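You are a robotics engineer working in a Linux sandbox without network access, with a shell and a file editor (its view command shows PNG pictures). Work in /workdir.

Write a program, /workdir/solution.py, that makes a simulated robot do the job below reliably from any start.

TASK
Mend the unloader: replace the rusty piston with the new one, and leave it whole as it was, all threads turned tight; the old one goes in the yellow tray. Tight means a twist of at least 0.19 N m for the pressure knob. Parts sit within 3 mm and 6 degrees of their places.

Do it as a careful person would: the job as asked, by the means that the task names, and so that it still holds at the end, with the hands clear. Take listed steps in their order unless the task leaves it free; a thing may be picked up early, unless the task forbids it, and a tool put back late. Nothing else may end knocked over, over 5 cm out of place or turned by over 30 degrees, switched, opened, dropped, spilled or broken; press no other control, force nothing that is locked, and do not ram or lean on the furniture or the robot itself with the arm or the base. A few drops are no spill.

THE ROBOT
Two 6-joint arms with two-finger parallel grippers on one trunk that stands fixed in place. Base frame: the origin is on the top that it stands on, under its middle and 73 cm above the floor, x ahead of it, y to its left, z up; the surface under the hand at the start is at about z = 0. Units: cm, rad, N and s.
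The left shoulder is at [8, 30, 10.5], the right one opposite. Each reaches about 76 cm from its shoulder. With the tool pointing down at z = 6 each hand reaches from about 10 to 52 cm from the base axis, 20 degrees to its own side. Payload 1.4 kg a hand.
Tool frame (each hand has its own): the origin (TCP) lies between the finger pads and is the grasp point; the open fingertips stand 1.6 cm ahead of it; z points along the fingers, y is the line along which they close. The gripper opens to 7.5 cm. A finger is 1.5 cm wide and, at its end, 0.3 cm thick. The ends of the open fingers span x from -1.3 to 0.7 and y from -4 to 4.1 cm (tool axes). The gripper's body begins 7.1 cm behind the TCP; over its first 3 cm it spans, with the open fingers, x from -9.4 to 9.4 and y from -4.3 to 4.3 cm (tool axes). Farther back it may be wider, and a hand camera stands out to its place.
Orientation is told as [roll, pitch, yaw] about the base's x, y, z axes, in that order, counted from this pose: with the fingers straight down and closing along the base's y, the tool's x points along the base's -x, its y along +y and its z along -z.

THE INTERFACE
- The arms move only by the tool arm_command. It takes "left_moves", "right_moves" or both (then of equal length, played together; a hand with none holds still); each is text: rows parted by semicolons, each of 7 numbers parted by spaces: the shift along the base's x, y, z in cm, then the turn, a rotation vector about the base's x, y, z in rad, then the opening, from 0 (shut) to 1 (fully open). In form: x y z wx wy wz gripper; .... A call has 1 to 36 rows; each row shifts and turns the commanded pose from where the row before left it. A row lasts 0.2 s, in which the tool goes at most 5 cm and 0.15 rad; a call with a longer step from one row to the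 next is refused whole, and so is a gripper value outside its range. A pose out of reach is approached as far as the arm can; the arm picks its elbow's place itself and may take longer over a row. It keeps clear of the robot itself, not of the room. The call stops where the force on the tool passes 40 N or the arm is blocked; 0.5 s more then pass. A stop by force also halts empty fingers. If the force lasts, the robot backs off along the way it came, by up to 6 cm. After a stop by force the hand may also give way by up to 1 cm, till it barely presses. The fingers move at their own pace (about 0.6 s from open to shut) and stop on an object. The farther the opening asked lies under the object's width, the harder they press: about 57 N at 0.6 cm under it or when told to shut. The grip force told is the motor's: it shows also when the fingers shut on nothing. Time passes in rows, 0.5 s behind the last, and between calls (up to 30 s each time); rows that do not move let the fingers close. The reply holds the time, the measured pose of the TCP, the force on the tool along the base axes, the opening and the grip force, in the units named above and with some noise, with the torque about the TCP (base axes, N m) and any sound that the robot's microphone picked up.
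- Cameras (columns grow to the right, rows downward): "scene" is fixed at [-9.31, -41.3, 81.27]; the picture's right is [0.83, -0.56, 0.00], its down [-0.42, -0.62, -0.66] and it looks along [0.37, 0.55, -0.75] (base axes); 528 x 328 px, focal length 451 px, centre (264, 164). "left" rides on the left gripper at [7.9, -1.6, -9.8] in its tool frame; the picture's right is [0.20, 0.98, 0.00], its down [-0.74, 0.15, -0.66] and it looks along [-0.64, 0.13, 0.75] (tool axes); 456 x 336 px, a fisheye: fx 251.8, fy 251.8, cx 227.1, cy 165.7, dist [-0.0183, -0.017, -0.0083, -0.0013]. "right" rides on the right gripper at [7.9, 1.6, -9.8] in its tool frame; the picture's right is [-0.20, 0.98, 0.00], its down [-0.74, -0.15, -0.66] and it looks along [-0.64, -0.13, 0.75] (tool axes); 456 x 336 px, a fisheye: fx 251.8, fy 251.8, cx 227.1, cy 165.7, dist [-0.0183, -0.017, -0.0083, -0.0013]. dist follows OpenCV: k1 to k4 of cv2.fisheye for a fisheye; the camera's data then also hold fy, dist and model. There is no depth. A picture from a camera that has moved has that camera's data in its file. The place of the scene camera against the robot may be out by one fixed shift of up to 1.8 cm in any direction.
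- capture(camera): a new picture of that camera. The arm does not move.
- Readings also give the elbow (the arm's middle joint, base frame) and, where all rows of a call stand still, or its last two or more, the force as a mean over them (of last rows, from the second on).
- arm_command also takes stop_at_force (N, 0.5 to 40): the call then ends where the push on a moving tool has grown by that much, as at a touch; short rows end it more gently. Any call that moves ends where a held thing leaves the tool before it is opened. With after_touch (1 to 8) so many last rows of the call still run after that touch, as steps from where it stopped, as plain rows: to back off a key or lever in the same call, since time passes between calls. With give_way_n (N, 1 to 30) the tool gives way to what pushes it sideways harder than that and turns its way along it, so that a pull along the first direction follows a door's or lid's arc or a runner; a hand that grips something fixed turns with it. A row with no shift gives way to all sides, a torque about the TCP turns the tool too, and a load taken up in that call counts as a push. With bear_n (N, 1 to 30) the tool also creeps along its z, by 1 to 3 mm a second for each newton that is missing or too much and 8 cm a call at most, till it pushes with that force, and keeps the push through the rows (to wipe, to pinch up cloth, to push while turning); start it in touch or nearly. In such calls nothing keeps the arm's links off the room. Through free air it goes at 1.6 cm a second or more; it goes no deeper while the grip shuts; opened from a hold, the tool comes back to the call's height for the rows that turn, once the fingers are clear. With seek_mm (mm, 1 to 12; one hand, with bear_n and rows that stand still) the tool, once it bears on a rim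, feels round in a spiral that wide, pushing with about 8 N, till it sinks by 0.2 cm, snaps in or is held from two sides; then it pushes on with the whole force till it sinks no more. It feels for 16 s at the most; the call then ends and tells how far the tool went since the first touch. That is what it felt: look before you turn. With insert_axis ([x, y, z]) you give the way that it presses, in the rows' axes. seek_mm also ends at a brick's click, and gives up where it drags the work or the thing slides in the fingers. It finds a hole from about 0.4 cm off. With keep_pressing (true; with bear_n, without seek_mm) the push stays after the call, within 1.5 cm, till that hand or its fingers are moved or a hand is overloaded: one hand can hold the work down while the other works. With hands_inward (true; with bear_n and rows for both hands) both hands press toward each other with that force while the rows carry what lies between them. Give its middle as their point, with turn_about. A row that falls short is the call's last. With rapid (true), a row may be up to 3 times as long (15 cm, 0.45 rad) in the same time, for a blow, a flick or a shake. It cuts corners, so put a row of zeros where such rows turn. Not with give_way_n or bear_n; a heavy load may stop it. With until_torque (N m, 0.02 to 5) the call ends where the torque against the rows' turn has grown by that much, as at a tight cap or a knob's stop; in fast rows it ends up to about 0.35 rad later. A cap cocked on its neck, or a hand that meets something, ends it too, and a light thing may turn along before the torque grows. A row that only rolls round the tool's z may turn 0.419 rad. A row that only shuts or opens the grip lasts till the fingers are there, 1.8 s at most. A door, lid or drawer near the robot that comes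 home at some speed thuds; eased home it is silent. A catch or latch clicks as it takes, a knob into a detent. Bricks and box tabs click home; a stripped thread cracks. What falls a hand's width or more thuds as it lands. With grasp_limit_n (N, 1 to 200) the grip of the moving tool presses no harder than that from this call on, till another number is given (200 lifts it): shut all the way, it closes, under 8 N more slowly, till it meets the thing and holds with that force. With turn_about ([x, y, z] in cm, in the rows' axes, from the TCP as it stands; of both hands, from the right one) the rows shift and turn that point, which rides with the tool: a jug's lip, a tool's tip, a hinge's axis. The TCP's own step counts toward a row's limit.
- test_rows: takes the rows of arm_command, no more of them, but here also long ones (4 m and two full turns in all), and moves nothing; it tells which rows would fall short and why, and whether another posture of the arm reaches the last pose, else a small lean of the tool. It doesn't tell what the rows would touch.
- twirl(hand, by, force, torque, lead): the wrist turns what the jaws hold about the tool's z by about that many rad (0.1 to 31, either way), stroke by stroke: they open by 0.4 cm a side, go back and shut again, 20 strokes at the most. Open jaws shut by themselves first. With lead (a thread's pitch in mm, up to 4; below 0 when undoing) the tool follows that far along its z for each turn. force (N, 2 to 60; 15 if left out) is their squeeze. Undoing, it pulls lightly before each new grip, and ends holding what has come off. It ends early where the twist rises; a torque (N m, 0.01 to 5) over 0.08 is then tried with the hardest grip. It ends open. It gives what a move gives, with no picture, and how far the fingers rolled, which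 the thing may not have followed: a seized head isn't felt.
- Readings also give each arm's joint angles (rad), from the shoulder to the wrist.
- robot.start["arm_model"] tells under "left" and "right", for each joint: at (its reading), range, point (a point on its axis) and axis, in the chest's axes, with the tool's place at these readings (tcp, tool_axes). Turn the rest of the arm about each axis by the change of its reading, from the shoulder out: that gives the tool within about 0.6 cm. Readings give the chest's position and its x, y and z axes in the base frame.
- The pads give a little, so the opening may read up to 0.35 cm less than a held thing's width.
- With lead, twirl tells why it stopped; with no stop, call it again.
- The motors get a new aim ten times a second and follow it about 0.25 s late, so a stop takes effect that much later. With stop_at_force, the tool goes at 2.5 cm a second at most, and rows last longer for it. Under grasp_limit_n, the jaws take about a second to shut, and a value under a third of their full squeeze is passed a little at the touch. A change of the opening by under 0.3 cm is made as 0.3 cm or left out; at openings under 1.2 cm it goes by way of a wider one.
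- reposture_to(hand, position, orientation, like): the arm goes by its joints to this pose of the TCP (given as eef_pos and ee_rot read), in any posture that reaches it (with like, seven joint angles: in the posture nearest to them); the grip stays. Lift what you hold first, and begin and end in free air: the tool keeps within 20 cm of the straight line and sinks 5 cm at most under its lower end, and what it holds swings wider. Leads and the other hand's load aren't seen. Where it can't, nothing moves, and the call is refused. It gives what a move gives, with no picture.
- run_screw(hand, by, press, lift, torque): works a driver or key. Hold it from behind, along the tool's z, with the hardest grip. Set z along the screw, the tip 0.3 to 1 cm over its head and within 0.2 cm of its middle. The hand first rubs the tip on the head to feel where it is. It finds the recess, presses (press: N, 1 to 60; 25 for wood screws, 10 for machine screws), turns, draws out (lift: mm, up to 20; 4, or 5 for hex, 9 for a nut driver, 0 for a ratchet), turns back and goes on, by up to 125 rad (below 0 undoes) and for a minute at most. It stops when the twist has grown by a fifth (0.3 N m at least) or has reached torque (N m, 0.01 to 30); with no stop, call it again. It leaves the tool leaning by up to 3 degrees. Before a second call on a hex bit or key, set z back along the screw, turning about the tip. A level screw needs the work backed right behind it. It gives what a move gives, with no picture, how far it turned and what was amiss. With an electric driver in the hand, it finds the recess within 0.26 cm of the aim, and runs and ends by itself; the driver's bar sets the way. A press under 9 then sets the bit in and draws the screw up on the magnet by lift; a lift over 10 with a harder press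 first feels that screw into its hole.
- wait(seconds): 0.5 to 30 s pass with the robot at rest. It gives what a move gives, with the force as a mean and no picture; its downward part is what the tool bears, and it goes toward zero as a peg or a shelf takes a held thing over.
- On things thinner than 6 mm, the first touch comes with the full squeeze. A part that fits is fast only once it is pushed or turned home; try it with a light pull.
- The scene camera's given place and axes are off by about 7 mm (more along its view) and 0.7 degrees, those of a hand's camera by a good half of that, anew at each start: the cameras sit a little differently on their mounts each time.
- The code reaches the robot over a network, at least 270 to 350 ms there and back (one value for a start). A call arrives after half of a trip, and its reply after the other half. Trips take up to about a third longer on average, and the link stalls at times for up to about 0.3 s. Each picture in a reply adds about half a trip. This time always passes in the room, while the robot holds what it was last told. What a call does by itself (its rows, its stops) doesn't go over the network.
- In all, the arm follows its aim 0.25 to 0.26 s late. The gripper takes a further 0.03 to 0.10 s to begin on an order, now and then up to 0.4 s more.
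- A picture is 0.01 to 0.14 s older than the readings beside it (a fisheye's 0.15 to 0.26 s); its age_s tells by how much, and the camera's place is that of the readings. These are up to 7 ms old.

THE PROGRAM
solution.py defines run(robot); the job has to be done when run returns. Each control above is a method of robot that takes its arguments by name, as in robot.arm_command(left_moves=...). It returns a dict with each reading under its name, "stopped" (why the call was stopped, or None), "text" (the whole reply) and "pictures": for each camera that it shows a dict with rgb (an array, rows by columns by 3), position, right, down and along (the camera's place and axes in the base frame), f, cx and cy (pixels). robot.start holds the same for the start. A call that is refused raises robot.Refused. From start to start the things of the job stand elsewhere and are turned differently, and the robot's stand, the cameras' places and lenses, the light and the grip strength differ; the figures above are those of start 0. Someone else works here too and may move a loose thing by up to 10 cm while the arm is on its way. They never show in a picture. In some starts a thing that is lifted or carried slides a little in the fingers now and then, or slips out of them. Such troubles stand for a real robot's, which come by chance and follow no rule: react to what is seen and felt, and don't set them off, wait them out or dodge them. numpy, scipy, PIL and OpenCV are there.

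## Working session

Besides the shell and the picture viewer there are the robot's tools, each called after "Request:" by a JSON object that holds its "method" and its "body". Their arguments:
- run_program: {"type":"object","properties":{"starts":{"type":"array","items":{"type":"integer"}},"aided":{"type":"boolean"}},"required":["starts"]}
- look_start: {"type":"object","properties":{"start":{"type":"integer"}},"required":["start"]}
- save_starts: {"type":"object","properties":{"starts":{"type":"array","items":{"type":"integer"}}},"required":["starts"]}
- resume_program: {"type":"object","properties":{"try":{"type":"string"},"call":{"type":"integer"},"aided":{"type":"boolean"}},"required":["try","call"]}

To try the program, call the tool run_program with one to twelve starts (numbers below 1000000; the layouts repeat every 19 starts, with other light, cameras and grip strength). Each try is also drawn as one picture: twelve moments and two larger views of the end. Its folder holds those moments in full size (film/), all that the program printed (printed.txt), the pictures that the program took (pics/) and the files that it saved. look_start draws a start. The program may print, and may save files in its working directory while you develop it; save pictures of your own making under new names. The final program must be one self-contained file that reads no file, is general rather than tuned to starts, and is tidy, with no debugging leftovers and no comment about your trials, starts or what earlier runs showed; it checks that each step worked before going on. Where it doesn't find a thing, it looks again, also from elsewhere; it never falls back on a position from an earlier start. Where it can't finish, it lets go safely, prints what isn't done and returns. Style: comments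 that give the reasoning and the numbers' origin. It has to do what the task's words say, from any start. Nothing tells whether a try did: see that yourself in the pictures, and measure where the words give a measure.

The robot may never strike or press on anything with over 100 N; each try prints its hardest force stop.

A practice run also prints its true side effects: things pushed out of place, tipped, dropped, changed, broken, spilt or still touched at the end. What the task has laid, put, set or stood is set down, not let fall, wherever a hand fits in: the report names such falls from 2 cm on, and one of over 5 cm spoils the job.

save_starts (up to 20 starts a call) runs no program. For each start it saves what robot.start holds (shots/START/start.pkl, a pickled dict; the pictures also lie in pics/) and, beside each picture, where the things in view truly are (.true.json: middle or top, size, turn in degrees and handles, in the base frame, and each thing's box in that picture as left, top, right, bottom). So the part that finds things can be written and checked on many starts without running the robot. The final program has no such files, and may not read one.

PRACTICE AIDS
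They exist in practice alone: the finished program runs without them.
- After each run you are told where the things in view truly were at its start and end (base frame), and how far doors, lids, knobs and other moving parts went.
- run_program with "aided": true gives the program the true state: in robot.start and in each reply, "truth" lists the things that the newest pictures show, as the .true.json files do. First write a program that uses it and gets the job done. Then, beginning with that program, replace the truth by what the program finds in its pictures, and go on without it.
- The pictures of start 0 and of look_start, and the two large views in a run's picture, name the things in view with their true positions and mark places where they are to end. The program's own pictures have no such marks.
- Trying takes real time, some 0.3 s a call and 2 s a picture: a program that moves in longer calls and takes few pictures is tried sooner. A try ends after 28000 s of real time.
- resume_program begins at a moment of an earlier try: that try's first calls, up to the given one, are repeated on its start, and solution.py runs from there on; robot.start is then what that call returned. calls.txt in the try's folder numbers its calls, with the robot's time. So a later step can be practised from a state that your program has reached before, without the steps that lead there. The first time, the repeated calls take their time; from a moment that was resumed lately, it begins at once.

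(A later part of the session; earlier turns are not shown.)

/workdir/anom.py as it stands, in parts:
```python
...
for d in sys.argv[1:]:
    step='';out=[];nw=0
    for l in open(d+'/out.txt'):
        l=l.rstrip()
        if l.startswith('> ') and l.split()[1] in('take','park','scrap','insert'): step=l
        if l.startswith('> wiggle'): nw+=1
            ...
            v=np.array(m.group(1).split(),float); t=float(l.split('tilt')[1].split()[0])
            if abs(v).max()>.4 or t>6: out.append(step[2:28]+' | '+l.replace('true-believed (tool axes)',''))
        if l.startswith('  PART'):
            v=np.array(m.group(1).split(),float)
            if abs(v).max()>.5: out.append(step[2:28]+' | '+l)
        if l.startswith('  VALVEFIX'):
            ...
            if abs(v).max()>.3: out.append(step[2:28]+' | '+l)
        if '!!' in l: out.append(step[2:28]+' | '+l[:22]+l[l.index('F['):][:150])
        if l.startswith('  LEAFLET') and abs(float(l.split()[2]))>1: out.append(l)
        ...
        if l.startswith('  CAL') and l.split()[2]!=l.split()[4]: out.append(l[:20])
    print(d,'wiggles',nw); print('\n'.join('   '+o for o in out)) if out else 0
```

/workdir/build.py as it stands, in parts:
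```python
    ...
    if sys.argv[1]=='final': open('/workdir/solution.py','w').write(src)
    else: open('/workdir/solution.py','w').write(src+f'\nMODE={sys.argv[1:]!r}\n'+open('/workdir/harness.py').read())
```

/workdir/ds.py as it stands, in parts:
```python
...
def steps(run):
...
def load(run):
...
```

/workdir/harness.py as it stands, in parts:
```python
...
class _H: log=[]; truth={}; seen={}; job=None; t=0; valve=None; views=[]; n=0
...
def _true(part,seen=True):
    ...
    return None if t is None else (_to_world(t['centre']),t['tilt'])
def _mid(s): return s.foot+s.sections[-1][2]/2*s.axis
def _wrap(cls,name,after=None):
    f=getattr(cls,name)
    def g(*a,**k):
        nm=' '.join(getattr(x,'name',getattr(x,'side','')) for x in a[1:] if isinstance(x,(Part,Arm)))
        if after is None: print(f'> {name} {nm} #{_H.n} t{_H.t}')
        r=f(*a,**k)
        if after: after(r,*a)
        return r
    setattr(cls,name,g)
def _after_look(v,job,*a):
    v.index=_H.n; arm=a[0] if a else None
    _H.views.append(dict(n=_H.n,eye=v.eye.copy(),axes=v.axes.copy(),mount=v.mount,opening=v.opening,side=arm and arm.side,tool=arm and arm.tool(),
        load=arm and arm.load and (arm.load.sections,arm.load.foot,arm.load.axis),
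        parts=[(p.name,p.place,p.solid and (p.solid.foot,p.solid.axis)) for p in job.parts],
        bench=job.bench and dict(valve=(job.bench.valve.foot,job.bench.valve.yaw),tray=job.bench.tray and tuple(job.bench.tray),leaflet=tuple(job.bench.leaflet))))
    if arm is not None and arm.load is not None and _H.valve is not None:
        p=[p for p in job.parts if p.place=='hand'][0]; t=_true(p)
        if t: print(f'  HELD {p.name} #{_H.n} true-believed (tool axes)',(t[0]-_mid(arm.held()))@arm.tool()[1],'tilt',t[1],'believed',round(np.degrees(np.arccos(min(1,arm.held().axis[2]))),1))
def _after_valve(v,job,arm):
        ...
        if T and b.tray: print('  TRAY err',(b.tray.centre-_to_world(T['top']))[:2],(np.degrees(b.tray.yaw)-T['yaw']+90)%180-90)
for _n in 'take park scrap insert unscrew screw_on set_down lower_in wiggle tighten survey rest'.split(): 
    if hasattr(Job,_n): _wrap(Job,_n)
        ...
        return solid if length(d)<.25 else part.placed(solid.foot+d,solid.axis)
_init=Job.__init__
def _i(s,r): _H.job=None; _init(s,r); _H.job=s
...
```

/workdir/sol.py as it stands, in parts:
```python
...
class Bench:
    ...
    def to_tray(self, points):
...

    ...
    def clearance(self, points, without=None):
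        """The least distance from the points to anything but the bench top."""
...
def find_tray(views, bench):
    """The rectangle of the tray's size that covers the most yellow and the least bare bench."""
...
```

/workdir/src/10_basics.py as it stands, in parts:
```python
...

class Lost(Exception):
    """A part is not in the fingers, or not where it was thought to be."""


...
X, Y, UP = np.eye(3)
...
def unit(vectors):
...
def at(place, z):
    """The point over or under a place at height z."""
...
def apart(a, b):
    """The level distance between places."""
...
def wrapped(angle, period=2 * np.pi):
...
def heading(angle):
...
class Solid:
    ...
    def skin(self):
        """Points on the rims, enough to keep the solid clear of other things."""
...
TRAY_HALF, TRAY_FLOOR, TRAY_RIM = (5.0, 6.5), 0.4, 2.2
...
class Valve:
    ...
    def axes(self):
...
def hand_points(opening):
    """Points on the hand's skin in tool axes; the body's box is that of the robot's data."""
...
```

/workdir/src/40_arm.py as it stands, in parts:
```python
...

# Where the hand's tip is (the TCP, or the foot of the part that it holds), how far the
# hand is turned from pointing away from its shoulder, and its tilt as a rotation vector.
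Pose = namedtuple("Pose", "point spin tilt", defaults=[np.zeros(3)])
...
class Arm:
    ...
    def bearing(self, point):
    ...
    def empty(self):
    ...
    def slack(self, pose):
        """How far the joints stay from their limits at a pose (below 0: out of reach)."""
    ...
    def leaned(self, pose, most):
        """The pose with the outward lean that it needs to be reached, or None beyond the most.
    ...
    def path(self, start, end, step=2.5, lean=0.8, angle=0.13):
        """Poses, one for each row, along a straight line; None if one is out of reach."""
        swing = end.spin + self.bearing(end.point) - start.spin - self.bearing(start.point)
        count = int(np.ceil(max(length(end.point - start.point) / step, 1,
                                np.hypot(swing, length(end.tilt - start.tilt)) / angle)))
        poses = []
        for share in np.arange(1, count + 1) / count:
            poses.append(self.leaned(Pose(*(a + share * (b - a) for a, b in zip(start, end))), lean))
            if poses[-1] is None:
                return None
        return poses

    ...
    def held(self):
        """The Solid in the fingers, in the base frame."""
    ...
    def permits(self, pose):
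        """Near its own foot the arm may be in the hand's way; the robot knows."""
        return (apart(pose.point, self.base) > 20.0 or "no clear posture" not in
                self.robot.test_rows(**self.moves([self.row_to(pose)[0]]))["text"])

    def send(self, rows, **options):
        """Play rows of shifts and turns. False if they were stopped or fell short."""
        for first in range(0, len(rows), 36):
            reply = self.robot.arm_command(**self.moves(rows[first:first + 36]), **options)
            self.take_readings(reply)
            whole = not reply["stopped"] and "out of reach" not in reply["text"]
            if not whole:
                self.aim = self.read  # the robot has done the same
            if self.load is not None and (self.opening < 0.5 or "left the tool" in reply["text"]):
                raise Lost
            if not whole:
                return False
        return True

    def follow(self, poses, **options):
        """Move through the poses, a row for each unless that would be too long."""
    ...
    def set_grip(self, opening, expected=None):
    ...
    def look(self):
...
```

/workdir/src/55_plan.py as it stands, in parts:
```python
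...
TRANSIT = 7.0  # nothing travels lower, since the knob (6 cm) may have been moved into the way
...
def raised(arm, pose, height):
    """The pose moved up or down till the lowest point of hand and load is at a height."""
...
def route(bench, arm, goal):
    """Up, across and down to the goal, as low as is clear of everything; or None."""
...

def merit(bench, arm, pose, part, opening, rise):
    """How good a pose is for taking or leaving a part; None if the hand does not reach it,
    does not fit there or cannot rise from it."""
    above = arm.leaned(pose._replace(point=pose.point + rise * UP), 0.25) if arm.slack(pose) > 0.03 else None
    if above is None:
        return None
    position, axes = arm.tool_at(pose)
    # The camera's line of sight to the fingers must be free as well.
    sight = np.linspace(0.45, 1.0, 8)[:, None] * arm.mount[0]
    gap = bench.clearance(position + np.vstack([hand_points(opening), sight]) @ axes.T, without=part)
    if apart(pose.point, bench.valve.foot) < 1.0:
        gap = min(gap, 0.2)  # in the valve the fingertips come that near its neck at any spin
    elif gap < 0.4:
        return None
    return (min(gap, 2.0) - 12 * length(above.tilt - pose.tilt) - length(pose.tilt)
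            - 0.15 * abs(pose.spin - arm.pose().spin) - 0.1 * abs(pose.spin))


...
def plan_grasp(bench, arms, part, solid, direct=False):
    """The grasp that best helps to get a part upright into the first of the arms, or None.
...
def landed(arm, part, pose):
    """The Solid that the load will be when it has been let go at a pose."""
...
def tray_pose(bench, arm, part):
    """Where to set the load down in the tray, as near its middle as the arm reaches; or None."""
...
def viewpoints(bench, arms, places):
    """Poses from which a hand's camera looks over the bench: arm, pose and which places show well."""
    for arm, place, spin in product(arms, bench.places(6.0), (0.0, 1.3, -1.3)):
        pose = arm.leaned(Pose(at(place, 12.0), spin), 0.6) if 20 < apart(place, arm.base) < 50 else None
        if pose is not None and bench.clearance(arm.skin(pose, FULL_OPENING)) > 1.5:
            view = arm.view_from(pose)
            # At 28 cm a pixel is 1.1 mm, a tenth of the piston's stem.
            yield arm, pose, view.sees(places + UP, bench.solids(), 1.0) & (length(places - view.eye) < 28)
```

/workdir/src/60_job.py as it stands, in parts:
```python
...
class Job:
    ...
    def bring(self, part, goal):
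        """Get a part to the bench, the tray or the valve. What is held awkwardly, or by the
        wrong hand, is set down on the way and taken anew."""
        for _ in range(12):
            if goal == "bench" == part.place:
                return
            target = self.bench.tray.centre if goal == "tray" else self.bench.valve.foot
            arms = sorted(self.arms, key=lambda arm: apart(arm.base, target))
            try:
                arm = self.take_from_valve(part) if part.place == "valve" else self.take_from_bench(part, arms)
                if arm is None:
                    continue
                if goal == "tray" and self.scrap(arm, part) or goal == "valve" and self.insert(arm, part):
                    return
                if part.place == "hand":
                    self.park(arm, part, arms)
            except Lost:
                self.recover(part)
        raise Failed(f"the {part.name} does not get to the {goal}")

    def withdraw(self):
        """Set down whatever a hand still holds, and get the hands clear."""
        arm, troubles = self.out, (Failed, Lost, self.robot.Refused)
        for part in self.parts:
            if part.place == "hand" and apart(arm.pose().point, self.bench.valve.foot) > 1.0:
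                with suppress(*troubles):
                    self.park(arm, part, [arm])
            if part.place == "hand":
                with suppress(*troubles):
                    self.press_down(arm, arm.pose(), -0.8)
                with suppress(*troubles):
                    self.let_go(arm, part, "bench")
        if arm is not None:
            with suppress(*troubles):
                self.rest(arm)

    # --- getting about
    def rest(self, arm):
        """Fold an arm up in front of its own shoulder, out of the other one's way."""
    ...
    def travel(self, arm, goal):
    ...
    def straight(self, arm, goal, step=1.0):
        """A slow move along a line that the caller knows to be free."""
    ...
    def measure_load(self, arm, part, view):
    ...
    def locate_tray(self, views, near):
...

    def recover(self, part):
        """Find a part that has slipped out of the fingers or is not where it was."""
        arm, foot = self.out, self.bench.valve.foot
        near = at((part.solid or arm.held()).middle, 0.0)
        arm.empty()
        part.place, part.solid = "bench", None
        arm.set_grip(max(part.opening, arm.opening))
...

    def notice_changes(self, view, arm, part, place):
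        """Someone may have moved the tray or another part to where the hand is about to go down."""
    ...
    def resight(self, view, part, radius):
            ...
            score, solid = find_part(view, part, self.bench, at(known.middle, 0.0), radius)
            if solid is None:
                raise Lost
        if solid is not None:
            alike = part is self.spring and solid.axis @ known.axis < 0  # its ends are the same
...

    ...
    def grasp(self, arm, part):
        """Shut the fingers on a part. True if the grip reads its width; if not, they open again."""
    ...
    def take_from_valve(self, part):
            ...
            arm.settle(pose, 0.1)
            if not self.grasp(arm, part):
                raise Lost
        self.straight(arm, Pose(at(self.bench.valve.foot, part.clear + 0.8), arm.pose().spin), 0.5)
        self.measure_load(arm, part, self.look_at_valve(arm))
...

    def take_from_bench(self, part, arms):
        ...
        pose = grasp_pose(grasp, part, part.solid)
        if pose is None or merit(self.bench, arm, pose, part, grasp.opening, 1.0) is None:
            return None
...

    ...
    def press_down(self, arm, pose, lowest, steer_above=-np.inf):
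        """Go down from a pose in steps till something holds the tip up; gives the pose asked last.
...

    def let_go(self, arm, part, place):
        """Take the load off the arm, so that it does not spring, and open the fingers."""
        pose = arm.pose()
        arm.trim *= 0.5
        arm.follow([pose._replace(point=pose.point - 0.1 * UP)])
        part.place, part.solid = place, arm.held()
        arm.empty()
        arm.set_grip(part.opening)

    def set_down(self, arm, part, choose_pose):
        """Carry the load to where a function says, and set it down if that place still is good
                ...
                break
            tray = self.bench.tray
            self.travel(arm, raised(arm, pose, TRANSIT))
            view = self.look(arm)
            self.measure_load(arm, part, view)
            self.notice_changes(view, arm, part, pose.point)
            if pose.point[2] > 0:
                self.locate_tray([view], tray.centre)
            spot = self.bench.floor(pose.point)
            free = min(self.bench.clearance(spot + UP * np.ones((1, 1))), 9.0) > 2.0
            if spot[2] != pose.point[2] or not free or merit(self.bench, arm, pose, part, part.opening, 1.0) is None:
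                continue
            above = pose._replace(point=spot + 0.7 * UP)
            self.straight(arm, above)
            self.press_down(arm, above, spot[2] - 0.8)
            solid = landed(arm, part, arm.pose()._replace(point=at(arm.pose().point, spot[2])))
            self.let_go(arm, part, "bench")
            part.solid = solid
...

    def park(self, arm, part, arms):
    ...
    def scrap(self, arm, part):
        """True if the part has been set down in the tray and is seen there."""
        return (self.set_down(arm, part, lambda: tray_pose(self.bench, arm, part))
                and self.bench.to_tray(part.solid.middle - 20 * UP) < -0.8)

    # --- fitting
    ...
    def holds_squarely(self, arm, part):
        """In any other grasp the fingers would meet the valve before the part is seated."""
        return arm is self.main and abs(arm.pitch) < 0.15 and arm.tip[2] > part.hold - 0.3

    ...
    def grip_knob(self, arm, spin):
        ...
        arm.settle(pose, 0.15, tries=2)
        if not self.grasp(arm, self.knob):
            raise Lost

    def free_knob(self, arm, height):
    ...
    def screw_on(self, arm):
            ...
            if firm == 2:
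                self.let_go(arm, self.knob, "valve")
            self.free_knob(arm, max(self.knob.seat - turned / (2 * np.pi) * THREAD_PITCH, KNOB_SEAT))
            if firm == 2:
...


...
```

```bash
cd /workdir && cat > ed.py <<'E'
def sub(name,*pairs):
    p='/workdir/src/'+name if not name.startswith('/') else name; s=open(p).read()
    for a,b in zip(pairs[::2],pairs[1::2]):
        assert s.count(a)==1,(s.count(a),a)
        s=s.replace(a,b)
    open(p,'w').write(s)
E
python - <<'E'
from ed import sub
sub('10_basics.py','''class Lost(Exception):
    """A part is not in the fingers, or not where it was thought to be."""
''','''class Lost(Exception):
    """A part has left the fingers, or is not where it was thought to be. Tells where that was."""
''')
sub('40_arm.py','''                raise Lost
''','''                place = self.held().middle
                self.empty()
                raise Lost(place)
''','''        for share in np.arange(1, count + 1) / count:
            poses.append(self.leaned(Pose(*(a + share * (b - a) for a, b in zip(start, end))), lean))
''','''        least = min(apart(start.point, self.base), apart(end.point, self.base), NEAR_FOOT)
        for share in np.arange(1, count + 1) / count:
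            point, spin, tilt = (a + share * (b - a) for a, b in zip(start, end))
            point += max(least - apart(point, self.base), 0.0) * heading(self.bearing(point))
            poses.append(self.leaned(Pose(point, spin, tilt), lean))
''','''"""Poses, one for each row, along a straight line; None if one is out of reach."""''',
'''"""Poses, one for each row, along a line that bends only round the arm's foot; None if out of reach."""''',
'''        """Near its own foot the arm may be in the hand's way; the robot knows."""
        return (apart(pose.point, self.base) > 20.0 or''','''        """Whether the arm is out of its own hand's way at a pose; the robot knows."""
        return (apart(pose.point, self.base) > NEAR_FOOT or''',
'''# Where the hand's tip is (the TCP''','''NEAR_FOOT = 20.0  # nearer to its foot an arm may be in its own hand's way

# Where the hand's tip is (the TCP''')
sub('55_plan.py','''    gap = bench.clearance(position + np.vstack([hand_points(opening), sight]) @ axes.T, without=part)
    if apart(pose.point, bench.valve.foot) < 1.0:
        gap = min(gap, 0.2)  # in the valve the fingertips come that near its neck at any spin
    elif gap < 0.4:
        return None
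''','''    in_valve = apart(pose.point, bench.valve.foot) < 1.0
    points = [hand_points(opening), sight] + ([] if in_valve or arm.load is None else [arm.load.skin()])
    gap = bench.clearance(position + np.vstack(points) @ axes.T, without=part)
    if in_valve:
        gap = min(gap, 0.2)  # the fingertips come that near its neck at any spin
    elif gap < 0.4:
        return None
''','if 20 < apart(place, arm.base) < 50','if NEAR_FOOT < apart(place, arm.base) < 50')
sub('60_job.py','''            except Lost:
                self.recover(part)
''','''            except Lost as loss:
                self.recover(part, at(loss.args[0], 0.0))
''','''            try:
                arm = self.take_from_valve''','''            if goal == "tray" and self.in_tray(part) and plan_grasp(self.bench, arms, part, part.solid) is None:
                return  # it has fallen in by itself, where no finger fits
            try:
                arm = self.take_from_valve''',
'''        for part in self.parts:
            if part.place == "hand" and apart(arm.pose().point, self.bench.valve.foot) > 1.0:
                with suppress(*troubles):
                    self.park(arm, part, [arm])
            if part.place == "hand":
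                with suppress(*troubles):
                    self.press_down(arm, arm.pose(), -0.8)
                with suppress(*troubles):
                    self.let_go(arm, part, "bench")
        if arm is not None:
            with suppress(*troubles):
                self.rest(arm)
''','''        if arm is None:
            return
        if arm.load is not None:
            part = self.steps[0][0]
            with suppress(*troubles):
                if apart(arm.pose().point, self.bench.valve.foot) > 1.0:
                    self.park(arm, part, [arm])
            with suppress(*troubles):
                if arm.load is not None:
                    self.press_down(arm, arm.pose(), -0.8)
                    self.let_go(arm, part, "bench")
        with suppress(*troubles):
            self.rest(arm)
''','''    def recover(self, part):
        """Find a part that has slipped out of the fingers or is not where it was."""
        arm, foot = self.out, self.bench.valve.foot
        near = at((part.solid or arm.held()).middle, 0.0)
        arm.empty()
''','''    def recover(self, part, near):
        """Find a part that has slipped out of the fingers or is not where it was."""
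        arm, foot = self.out, self.bench.valve.foot
''','''            if solid is None:
                raise Lost
''','''            if solid is None:
                raise Lost(known.middle)
''','''            if not self.grasp(arm, part):
                raise Lost
''','''            if not self.grasp(arm, part):
                raise Lost(point)
''','''        if not self.grasp(arm, self.knob):
            raise Lost
''','''        if not self.grasp(arm, self.knob):
            raise Lost(pose.point)
''','''    def let_go(self, arm, part, place):
        """Take the load off the arm, so that it does not spring, and open the fingers."""
        pose = arm.pose()
        arm.trim *= 0.5
        arm.follow([pose._replace(point=pose.point - 0.1 * UP)])
        part.place, part.solid = place, arm.held()
''','''    def relax(self, arm):
        """Take the strain off the arm, so that it does not spring when the fingers open."""
        pose = arm.pose()
        arm.trim *= 0.5
        arm.follow([pose._replace(point=pose.point - 0.1 * UP)])

    def let_go(self, arm, part, place):
        self.relax(arm)
        part.place, part.solid = place, arm.held()
''','''            tray = self.bench.tray
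            self.travel(arm, raised(arm, pose, TRANSIT))
            view = self.look(arm)
            self.measure_load(arm, part, view)
            self.notice_changes(view, arm, part, pose.point)
            if pose.point[2] > 0:
                self.locate_tray([view], tray.centre)
            spot = self.bench.floor(pose.point)
            free = min(self.bench.clearance(spot + UP * np.ones((1, 1))), 9.0) > 2.0
            if spot[2] != pose.point[2] or not free or merit(self.bench, arm, pose, part, part.opening, 1.0) is None:
                continue
            above = pose._replace(point=spot + 0.7 * UP)
            self.straight(arm, above)
            self.press_down(arm, above, spot[2] - 0.8)
            solid = landed(arm, part, arm.pose()._replace(point=at(arm.pose().point, spot[2])))
''','''            self.travel(arm, raised(arm, pose, TRANSIT))
            view, floor = self.look(arm), pose.point[2]
            self.measure_load(arm, part, view)
            if floor == TRAY_FLOOR and find_tray([view], self.bench) is None:
                self.locate_tray([view], pose.point)
                continue
            self.notice_changes(view, arm, part, pose.point)
            if self.bench.floor(pose.point)[2] != floor or merit(self.bench, arm, pose, part, part.opening) is None:
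                continue
            above = pose._replace(point=pose.point + 0.7 * UP)
            self.straight(arm, above)
            self.press_down(arm, above, floor - 0.8)
            solid = landed(arm, part, pose._replace(point=at(arm.pose().point, floor)))
''','''        return (self.set_down(arm, part, lambda: tray_pose(self.bench, arm, part))
                and self.bench.to_tray(part.solid.middle - 20 * UP) < -0.8)
''','''        return self.set_down(arm, part, lambda: tray_pose(self.bench, arm, part)) and self.in_tray(part)

    def in_tray(self, part):
        return part.place == "bench" and self.bench.to_tray(part.solid.middle - 20 * UP) < -0.8
''','merit(self.bench, arm, pose, part, grasp.opening, 1.0)','merit(self.bench, arm, pose, part, grasp.opening)',
'''return arm is self.main and abs(arm.pitch) < 0.15 and arm.tip[2] > part.hold - 0.3''','''return arm is self.main and -arm.load.axis[2] > np.cos(0.15) and arm.tip[2] > part.hold - 0.5''',
'''                self.let_go(arm, self.knob, "valve")
''','''                self.relax(arm)
''')
sub('55_plan.py','def merit(bench, arm, pose, part, opening, rise):','def merit(bench, arm, pose, part, opening, rise=1.0):')
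s=open('/workdir/harness.py').read()
i=s.index("def _mid(s)"); j=s.index("def _wrap")
s=s[:i]+"_HH={'new piston':2.2,'rusty piston':2.2,'spring':1.6,'guide':1.05,'knob':3.}\ndef _mid(p,s): return s.foot+_HH[p.name]*s.axis\n"+s[j:]
s=s.replace("_mid(arm.held())","_mid(p,arm.held())").replace("round(np.degrees(np.arccos(min(1,arm.held().axis[2]))),1))","round(np.degrees(arm.held().tilt),1))")
s=s.replace("nm=' '.join(getattr(x,'name',getattr(x,'side','')) for x in a[1:] if isinstance(x,(Part,Arm)))","nm=' '.join(getattr(x,'name',getattr(x,'side',x)) for x in a[1:] if isinstance(x,(Part,Arm,str)))")
i=s.index("for _n in 'take park"); j=s.index("_init=Job.__init__")
s=s[:i]+'''for _n in 'bring take_from_valve take_from_bench park scrap insert unscrew screw_on lower_in wiggle survey rest recover locate locate_tray withdraw'.split(): _wrap(Job,_n)
def _after_resight(r,job,view,part,*a):
    t=_true(part) if _H.valve is not None else None
    print('  PART',part.name,f'#{_H.n}',(t[0]-_mid(part,part.solid)) if t else '[0 0 0] unseen','tilt',t and t[1],'believed',round(np.degrees(part.solid.tilt)),'same' if r is True or r is np.True_ else 'CHANGED','at',part.solid.middle)
def _after_locate(r,job,part,*a):
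    if r: _after_resight(True,job,None,part)
_wrap(Job,'resight',_after_resight); _wrap(Job,'locate',_after_locate)
_wrap(Job,'look',_after_look); _wrap(Job,'scene',_after_look); _wrap(Job,'look_at_valve',_after_valve); _wrap(Job,'calibrate',_after_cal); _wrap(Job,'survey',_after_survey)
def _log(name,fmt):
    f=globals()[name]
    def g(*a,**k):
        r=f(*a,**k); m=fmt(r,*a,**k)
        if m: print('  '+m)
        return r
    globals()[name]=g
_log('plan_grasp',lambda r,b,arms,p,s,direct=False: None if direct else f'GRASP {p.name} '+('None' if r is None else f'{r.arm.side} spin {wrapped(r.yaw-r.arm.bearing(s.middle)):.2f} pitch {r.pitch} op {r.opening:.1f}'))
_log('parking_pose',lambda r,b,arm,p,arms: f'SPOT {p.name} {r and (r.point,round(r.spin,2))} pitch {arm.pitch:.2f}')
_log('find_load',lambda r,v,p,s,ax: r[1] and f'SLID {p.name} #{_H.n} {(r[0].middle-s.middle)@ax} {np.degrees(np.arccos(min(1,r[0].axis@s.axis))):.0f}')
_log('find_in_valve',lambda r,v,p,b: f'INVALVE {p.name} #{_H.n} {r[0]:.2f} {r[1] and r[1].foot-b.valve.foot}')
_log('find_part',lambda r,v,p,b,near,radius,**k: (r[1] is not None or 'fallen' not in k) and f'FOUND {p.name} #{_H.n} r{radius} {r[0]:.2f} {r[1] and (r[1].middle,round(np.degrees(r[1].tilt)))}')
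# deliberate drops: drop=<part>:<goal>:<tilt>
_travel=Job.travel
def _t(job,arm,goal):
    _travel(job,arm,goal)
    for m in list(MODE):
        if m.startswith('drop=') and arm.load is not None:
            name,g,tilt=m[5:].split(':'); part,goal_=job.steps[0]
            if part.name.split()[0]==name and g==goal_:
                MODE.remove(m); print('  DROP',m); rng=np.random.default_rng(_H.n); pose=arm.pose()
                if float(tilt):
                    if g=='valve': pose=pose._replace(point=pose.point+7*unit(at(arm.base,0)-at(pose.point,0))); job.straight(arm,pose,2.5)
                    for _ in range(30):
                        yaw=rng.uniform(-1.6,1.6); p=Pose(at(pose.point,5 if g=='valve' else 4),yaw,-float(tilt)*rng.choice([-1,1])*heading(arm.bearing(pose.point)+yaw+np.pi/2))
                        if arm.slack(p)>.05 and job.bench.clearance(arm.skin(p,7))>.8 and route(job.bench,arm,p): _travel(job,arm,p); break
                place=arm.held().middle; arm.empty(); arm.set_grip(part.opening); raise Lost(place)
Job.travel=_t
'''+s[j:]
open('/workdir/harness.py','w').write(s)
s=open('/workdir/anom.py').read()
s=s.replace("in('take','park','scrap','insert'): step=l","in('take_from_valve','take_from_bench','park','scrap','insert','recover'): step=l.replace('_from','')")
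s=s.replace("if abs(v).max()>.4 or t>6:","if abs(v).max()>.4 or abs(t-float(l.split()[-1]))>6:")
s=s.replace("if abs(v).max()>.5: out.append(step[2:28]+' | '+l)","if 'CHANGED' in l or abs(v).max()>1.2 or ('unseen' not in l and abs(float(l.split('tilt')[1].split()[0])-float(l.split('believed')[1].split()[0]))>12): out.append(step[2:28]+' | '+l)")
s=s.replace("        if '!!' in l:","""        if l.startswith(('  SLID','  DROP','> recover','Stopped','CRASH')) or (l.startswith('  GRASP') and 'pitch 0.0' not in l): out.append(step[2:28]+' | '+l)
        if l.startswith('> insert') or l.startswith('> take') or l.startswith('> park'): cnt[l.split()[1][:4]]=cnt.get(l.split()[1][:4],0)+1
        if l.startswith('  INVALVE') and float(l.split('#')[1].split()[1])<.4: out.append(l)
        if l.startswith('cpu'): last=l
        if '!!' in l:""").replace("step='';","step='';cnt={};last='';").replace("print(d,'wiggles',nw)","print(d,'wiggles',nw,cnt,last)")
open('/workdir/anom.py','w').write(s)
E
python build.py dev && python -c "import sol"
```

```text
(no output)
```

Request:
{"method": "run_program", "body": {"starts": [4,10], "aided": true}}

```text
start 4: the program ran to its end; ended at 559 s after 332 calls; force stops 0; side effects: none; picture: runs/023_start4/film.png
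truly, at the start (base frame, cm): new piston middle [40.4, 13.9, 2.2], turned -53.0 degrees; pressure knob middle [34.5, -3.0, 7.4], turned -90.0 degrees; scrap top [22.7, -19.6, 0.4], turned -128.0 degrees; red spray tip middle [37.9, 26.5, 2.1], turned -90.0 degrees; green spray tip middle [42.3, 26.5, 2.1], turned -90.0 degrees; nozzle cone middle [35.5, -33.0, 3.4], turned -90.0 degrees; black spray tip middle [33.5, 26.5, 2.1], turned -90.0 degrees; white spray tip middle [29.1, 26.5, 2.1], turned -90.0 degrees; rotor middle [38.5, -41.0, 1.9], turned -90.0 degrees; yellow spray tip middle [24.7, 26.5, 2.1], turned -90.0 degrees; gauze filter middle [29.5, -41.0, 1.3], turned -90.0 degrees; control panel middle [37.0, 46.5, 2.3], turned -90.0 degrees; hour meter middle [23.5, 34.0, 1.3], turned -102.0 degrees; pressure gauge middle [23.3, 42.0, 1.4], turned -65.0 degrees; yellow tray middle [22.7, -19.6, 1.1], turned -128.0 degrees; nozzle inlet body middle [35.5, -52.0, 2.2], turned -90.0 degrees
truly, at the end (base frame, cm): new piston middle [34.5, -3.0, 5.2], turned -97.0 degrees; piston guide middle [34.5, -3.0, 5.9], turned -90.0 degrees; blue spring middle [34.5, -2.9, 8.1], turned -151.0 degrees; pressure knob middle [24.9, -2.3, 2.3], turned -140.0 degrees; rusty piston middle [22.7, -20.1, 2.6], turned -98.0 degrees; scrap top [22.7, -19.6, 0.4], turned -128.0 degrees; yellow spray tip middle [24.7, 26.5, 2.1], turned -90.0 degrees; hour meter middle [23.5, 34.0, 1.3], turned -102.0 degrees; white spray tip middle [29.1, 26.5, 2.1], turned -90.0 degrees; gauze filter middle [29.5, -41.0, 1.3], turned -90.0 degrees; nozzle cone middle [35.5, -33.0, 3.4], turned -90.0 degrees; pressure gauge middle [23.3, 42.0, 1.4], turned -65.0 degrees; black spray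 tip middle [33.5, 26.5, 2.1], turned -90.0 degrees; yellow tray middle [22.7, -19.6, 1.1], turned -128.0 degrees; rotor middle [38.5, -41.0, 1.9], turned -90.0 degrees; red spray tip middle [37.9, 26.5, 2.1], turned -90.0 degrees
['Stopped: the knob does not get to the valve. Not done: knob to the valve.', 'END', 'cpu 24 t 558.7 calls 332']

start 10: the program ran to its end; ended at 563 s after 320 calls; force stops 0; side effects: none; picture: runs/023_start10/film.png
truly, at the start (base frame, cm): new piston middle [40.1, -10.4, 2.2], turned 129.0 degrees; pressure knob middle [34.5, 2.0, 7.4], turned -90.0 degrees; scrap top [20.7, 13.9, 0.4], turned 5.0 degrees; red spray tip middle [37.9, 31.5, 2.1], turned -90.0 degrees; green spray tip middle [42.3, 31.5, 2.1], turned -90.0 degrees; nozzle cone middle [35.5, -28.0, 3.4], turned -90.0 degrees; black spray tip middle [33.5, 31.5, 2.1], turned -90.0 degrees; rotor middle [38.5, -36.0, 1.9], turned -90.0 degrees; white spray tip middle [29.1, 31.5, 2.1], turned -90.0 degrees; gauze filter middle [29.5, -36.0, 1.3], turned -90.0 degrees; yellow spray tip middle [24.7, 31.5, 2.1], turned -90.0 degrees; nozzle inlet body middle [35.5, -47.0, 2.2], turned -90.0 degrees; hour meter middle [23.5, 39.0, 1.3], turned -102.0 degrees; control panel middle [37.0, 51.5, 2.3], turned -90.0 degrees; pressure gauge middle [23.3, 47.0, 1.4], turned -65.0 degrees; yellow tray middle [20.7, 13.9, 1.1], turned 5.0 degrees
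truly, at the end (base frame, cm): pressure knob middle [34.5, 2.0, 7.4], turned 53.0 degrees; rusty piston middle [20.7, 13.8, 2.6], turned -64.0 degrees; scrap top [20.7, 13.9, 0.4], turned 5.0 degrees; yellow spray tip middle [24.7, 31.5, 2.1], turned -90.0 degrees; white spray tip middle [29.1, 31.5, 2.1], turned -90.0 degrees; gauze filter middle [29.5, -36.0, 1.3], turned -90.0 degrees; black spray tip middle [33.5, 31.5, 2.1], turned -90.0 degrees; nozzle cone middle [35.5, -28.0, 3.4], turned -90.0 degrees; red spray tip middle [37.9, 31.5, 2.1], turned -90.0 degrees; rotor middle [38.5, -36.0, 1.9], turned -90.0 degrees; yellow tray middle [20.7, 13.9, 1.1], turned 5.0 degrees; nozzle inlet body middle [35.5, -47.0, 2.2], turned -90.0 degrees; green spray tip middle [42.3, 31.5, 2.1], turned -90.0 degrees; control panel middle [37.0, 51.5, 2.3], turned -90.0 degrees; leaflet middle [62.9, -47.0, 13.3], turned -90.0 degrees
['END', 'cpu 24 t 562.6 calls 320']
```

```bash
cd /workdir && python anom.py runs/023_start* | cut -c1-190 | head -50; tail -32 runs/023_start4/out.txt | cut -c1-170 | head -24
```

```text
runs/023_start10 wiggles 4 {'take': 9, 'park': 4, 'inse': 5} cpu 24 t 562.6 calls 320
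   insert left new piston #16 |   HELD new piston #170  [ 0.08 -0.09  0.81] tilt 1 believed 0.3
   insert left new piston #16 |   SLID new piston #170 [0.1  0.02 0.78] 1
runs/023_start4 wiggles 3 {'take': 22, 'park': 5, 'inse': 5} cpu 24 t 558.7 calls 332
     TRAY err [-0.91 -0.09] -3.871545209010833
   take_valve spring #79 t181 |   SLID spring #92 [-0.05 -0.01 -0.09] 18
   park right spring #92 t197 |   HELD spring #94  [-0.29 -0.26  0.07] tilt 18 believed 0.5
   park right guide #111 t225 |   HELD guide #113  [0.56 0.16 0.23] tilt 1 believed 0.5
   park right guide #111 t225 |   PART guide #121 [-0.29 -0.99  0.29] tilt 0 believed 180 CHANGED at [20.7   6.59  0.88]
   scrap right rusty piston # |   HELD rusty piston #135  [ 0.09 -0.68 -0.1 ] tilt 1 believed 0.1
   take_bench new piston #144 |   HELD new piston #158  [ 0.43 -0.51  0.11] tilt 0 believed 0.5
   park left new piston #158  |   HELD new piston #160  [-0.92  0.45  0.19] tilt 0 believed 0.2
   park left new piston #158  |   HELD new piston #162  [-0.66  0.08  0.14] tilt 0 believed 0.3
   take_bench new piston #170 |    #182 t335.1 r n3 [2F[-0.3, -0.3, -0.9] Tz-0.04 op0.0 !! stopped in row 3 (right hand): the held thing left the tool; the commanded pose is now the measured
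   recover new piston #182 t3 | > recover new piston #182 t335.1
   take_bench new piston #185 |   HELD new piston #194  [-0.36 -0.44  0.02] tilt 1 believed 0.8
   take_bench guide #220 t384 |   GRASP guide right spin -1.65 pitch 0.7 op 5.6
   take_bench guide #220 t384 |   PART guide #222 [-0.5  -0.43 -0.29] tilt 0 believed 0 CHANGED at [20.91  6.04  1.32]
   take_bench guide #222 t388 |   HELD guide #231  [-0.13 -0.55  0.17] tilt 0 believed 0.4
   take_bench spring #252 t42 |   HELD spring #264  [-0.19  0.44 -0.14] tilt 1 believed 0.5
   take_bench knob #286 t469. |   PART knob #292 [-0.03 -0.6   0.11] tilt 0 believed 180 CHANGED at [14.44 -2.89  2.92]
   take_bench knob #292 t479. |   GRASP knob right spin -0.45 pitch 0.7 op 7.1
   take_bench knob #292 t479. |   PART knob #294 [-0.09 -0.8  -0.09] tilt 0 believed 180 same at [14.5  -2.7   3.11]
   take_bench knob #292 t479. |   PART knob #298 [-0.07 -0.74  0.04] tilt 0 believed 180 same at [14.48 -2.75  2.99]
   take_bench knob #292 t479. |   HELD knob #302  [ 0.49 -0.44 -0.4 ] tilt 0 believed 179.6
   park right knob #302 t493. |   HELD knob #304  [-0.42  0.55  0.04] tilt 82 believed 98.0
   park right knob #302 t493. |   PART knob #311 [-0.47 -0.22 -0.62] tilt 90 believed 90 CHANGED at [24.76 -0.35  2.92]
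   take_bench knob #311 t509. |   GRASP knob right spin 1.21 pitch 0.5 op 5.7
   take_bench knob #311 t509. |   PART knob #313 [-0.19 -0.33  0.05] tilt 90 believed 90 CHANGED at [24.52 -0.28  2.25]
   take_bench knob #313 t513. |   GRASP knob right spin 1.20 pitch -0.5 op 7.1
   take_bench knob #313 t513. |   PART knob #315 [-0.35 -0.19 -0.33] tilt 90 believed 90 CHANGED at [24.65 -0.39  2.63]
   take_bench knob #315 t517. |   GRASP knob right spin 1.21 pitch 0.5 op 5.7
   take_bench knob #315 t517. |   PART knob #317 [-0.16 -0.34  0.07] tilt 90 believed 90 CHANGED at [24.49 -0.27  2.23]
   take_bench knob #317 t522. |   GRASP knob right spin 1.20 pitch -0.5 op 7.1
   take_bench knob #317 t522. |   PART knob #319 [-0.38 -0.16 -0.35] tilt 90 believed 90 CHANGED at [24.68 -0.41  2.65]
   take_bench knob #319 t526. |   GRASP knob right spin 1.21 pitch 0.5 op 5.7
   take_bench knob #319 t526. |   PART knob #321 [-0.16 -0.36  0.06] tilt 90 believed 90 CHANGED at [24.49 -0.25  2.24]
   take_bench knob #321 t530. |   GRASP knob right spin 1.20 pitch -0.5 op 7.1
   take_bench knob #321 t530. |   PART knob #323 [-0.42 -0.23 -0.34] tilt 90 believed 90 CHANGED at [24.72 -0.35  2.64]
   take_bench knob #323 t534. |   GRASP knob right spin 1.21 pitch 0.5 op 5.7
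   take_bench knob #323 t534. |   PART knob #325 [-0.21 -0.32  0.04] tilt 90 believed 90 CHANGED at [24.54 -0.29  2.26]
   take_bench knob #325 t538. |   GRASP knob right spin 1.20 pitch -0.5 op 7.1
   take_bench knob #325 t538. |   PART knob #327 [-0.36 -0.2  -0.32] tilt 90 believed 90 CHANGED at [24.66 -0.37  2.62]
   take_bench knob #327 t542. |   GRASP knob right spin 1.21 pitch 0.5 op 5.7
   take_bench knob #327 t542. |   PART knob #329 [-0.19 -0.31  0.07] tilt 90 believed 90 CHANGED at [24.52 -0.31  2.23]
   take_bench knob #329 t546. |   GRASP knob right spin 1.20 pitch -0.5 op 7.1
   take_bench knob #329 t546. |   PART knob #331 [-0.4  -0.19 -0.3 ] tilt 90 believed 90 CHANGED at [24.69 -0.39  2.6 ]
   take_bench knob #329 t546. | Stopped: the knob does not get to the valve. Not done: knob to the valve.
  PART knob #321 [-0.16 -0.36  0.06] tilt 90 believed 90 CHANGED at [24.49 -0.25  2.24]
> take_from_bench knob #321 t530.3
  GRASP knob right spin 1.20 pitch -0.5 op 7.1
   #322 t534.4 r n13 [24.28, -1.59, 8.93] [-0.005, 0.487, 2.225] F[-0.3, -1.3, -0.3] Tz-0.01 op7.11  
  FOUND knob #323 r2.0 0.83 (array([24.72, -0.35,  2.64]), 90)
  PART knob #323 [-0.42 -0.23 -0.34] tilt 90 believed 90 CHANGED at [24.72 -0.35  2.64]
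> take_from_bench knob #323 t534.4
  GRASP knob right spin 1.21 pitch 0.5 op 5.7
   #324 t538.6 r n13 [25.92, -3.15, 9.13] [0.014, -0.51, 2.225] F[-0.4, 0.3, -0.2] Tz0.0 op5.7  
  FOUND knob #325 r2.0 0.98 (array([24.54, -0.29,  2.26]), 90)
  PART knob #325 [-0.21 -0.32  0.04] tilt 90 believed 90 CHANGED at [24.54 -0.29  2.26]
> take_from_bench knob #325 t538.6
  GRASP knob right spin 1.20 pitch -0.5 op 7.1
   #326 t542.7 r n13 [24.34, -1.73, 8.96] [-0.009, 0.487, 2.222] F[-0.6, -1.7, -0.4] Tz0.02 op7.11  
  FOUND knob #327 r2.0 0.84 (array([24.66, -0.37,  2.62]), 90)
  PART knob #327 [-0.36 -0.2  -0.32] tilt 90 believed 90 CHANGED at [24.66 -0.37  2.62]
> take_from_bench knob #327 t542.7
  GRASP knob right spin 1.21 pitch 0.5 op 5.7
   #328 t546.9 r n13 [25.92, -3.17, 9.24] [0.016, -0.508, 2.229] F[1.0, 0.7, 1.2] Tz-0.02 op5.7  
  FOUND knob #329 r2.0 0.98 (array([24.52, -0.31,  2.23]), 90)
  PART knob #329 [-0.19 -0.31  0.07] tilt 90 believed 90 CHANGED at [24.52 -0.31  2.23]
> take_from_bench knob #329 t546.9
  GRASP knob right spin 1.20 pitch -0.5 op 7.1
   #330 t551.0 r n13 [24.5, -1.67, 9.02] [-0.004, 0.487, 2.227] F[1.0, -1.1, 0.1] Tz0.01 op7.11  
```

```bash
cd /workdir && cat t28.py; grep -n "SLID" -B6 -A3 runs/023_start10/out.txt | cut -c1-150 | head -24; grep -n "left the tool" -B4 -A8 runs/023_start4/out.txt | cut -c1-150
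```

```text
from t21 import *
HH={'new piston':2.2,'rusty piston':2.2,'spring':1.6,'guide':1.05,'knob':3.}
rng=np.random.default_rng(0)
for name in sys.argv[1:]:
    D=[d for d in samples(name,runs('020','021')) if d[1]=='hover']
    for mode in ('same','slid'):
        E=[];SL=[]
        for s,_,c in D:
            v=view(s); p=[q for q in make_parts() if q.name==name][0]; A=s.tool[1]; foot=c-HH[name]*UP
            d=rng.normal(size=3)*[.1,0,.12]; pitch=0
            if mode=='slid': d=d+[0,0,-rng.uniform(.6,1.2)]; pitch=rng.uniform(-.25,.25)
            ax=turn(pitch*A[:,1])@UP
            f,sl=find_load(v,p,p.placed(c+A@d-HH[name]*ax,ax),A)
            E.append([*((f.foot-foot)@A),np.degrees(f.axis@A[:,0]-UP@A[:,0])]); SL.append(sl)
        E=np.array(E); print(name,mode,len(E),'slid',np.mean(SL).round(2),'median',np.median(E,0),'sd',E.std(0),'max',abs(E).max(0))
215-   #167 t319.7 l n3 [16.95, -5.21, 7.01] [-0.004, -0.045, -1.246] F[0.9, -3.5, -0.8] Tz-0.02 op1.06  
216-  HELD new piston #168 true-believed (tool axes) [ 0.11  0.13 -0.05] tilt 0 believed 0.4
217-> insert left new piston #168 t319.7
218-   #169 t324.5 l n16 [33.96, 1.08, 11.03] [0.0, -0.049, -0.792] F[0.5, -0.8, 1.6] Tz-0.01 op1.03  
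219-  HELD new piston #170 true-believed (tool axes) [ 0.08 -0.09  0.81] tilt 1 believed 0.3
220-  VALVEFIX [-0.04 -0.03  0.05]
221:  SLID new piston #170 [0.1  0.02 0.78] 1
222-   #171 t326.2 l n1 [34.12, 1.17, 11.85] [-0.007, -0.052, -0.789] F[-2.0, -0.3, -2.1] Tz0.03 op1.03  
223-   #172 t327.3 l n1 [34.19, 1.12, 11.84] [-0.005, -0.056, -0.789] F[-0.1, 1.1, -0.1] Tz0.0 op1.03  
224-  HELD new piston #173 true-believed (tool axes) [-0.01 -0.15  0.01] tilt 1 believed 1.6
223-   #178 t330.3 r n1 [24.02, -3.78, 4.36] [0.011, 0.005, 1.036] F[-1.5, -2.0, -2.0] Tz-0.07 op4.35  
224-   #179 t331.3 r n1 [24.2, -3.49, 4.66] [0.011, -0.005, 1.039] F[0.1, -0.7, 0.4] Tz0.01 op4.35  
225-   #180 t332.3 r n1 [24.15, -3.64, 4.52] [0.01, -0.002, 1.038] F[0.3, 0.6, 0.0] Tz0.0 op4.35  
226-   #181 t333.6 r n1 [24.15, -3.69, 4.53] [0.015, -0.002, 1.039] F[0.3, 1.5, -0.7] Tz0.0 op1.05  
227:   #182 t335.1 r n3 [24.15, -3.8, 7.06] [0.016, 0.002, 1.04] F[-0.3, -0.3, -0.9] Tz-0.04 op0.0 !! stopped in row 3 (right hand): the held thing le
228-> recover new piston #182 t335.1
229-   #183 t336.3 r n1 [24.16, -3.78, 7.04] [0.016, 0.0, 1.039] F[-0.1, -0.2, 1.0] Tz0.02 op4.33  
230-> locate new piston #183 t336.3
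231-   #184 t341.5 r n17 [28.77, -3.28, 12.05] [0.004, 0.014, -0.363] F[0.1, -0.1, -0.2] Tz0.03 op7.5  
232-  FOUND new piston #185 r28.0 0.41 (array([23.44, -1.7 ,  1.79]), 0)
233-  PART new piston #185 [ 0.08 -0.4   0.36] tilt 0 believed 0 same at [23.44 -1.7   1.79]
234-> take_from_bench new piston #185 t341.5
235-  GRASP new piston right spin -1.20 pitch 0.0 op 4.4
```

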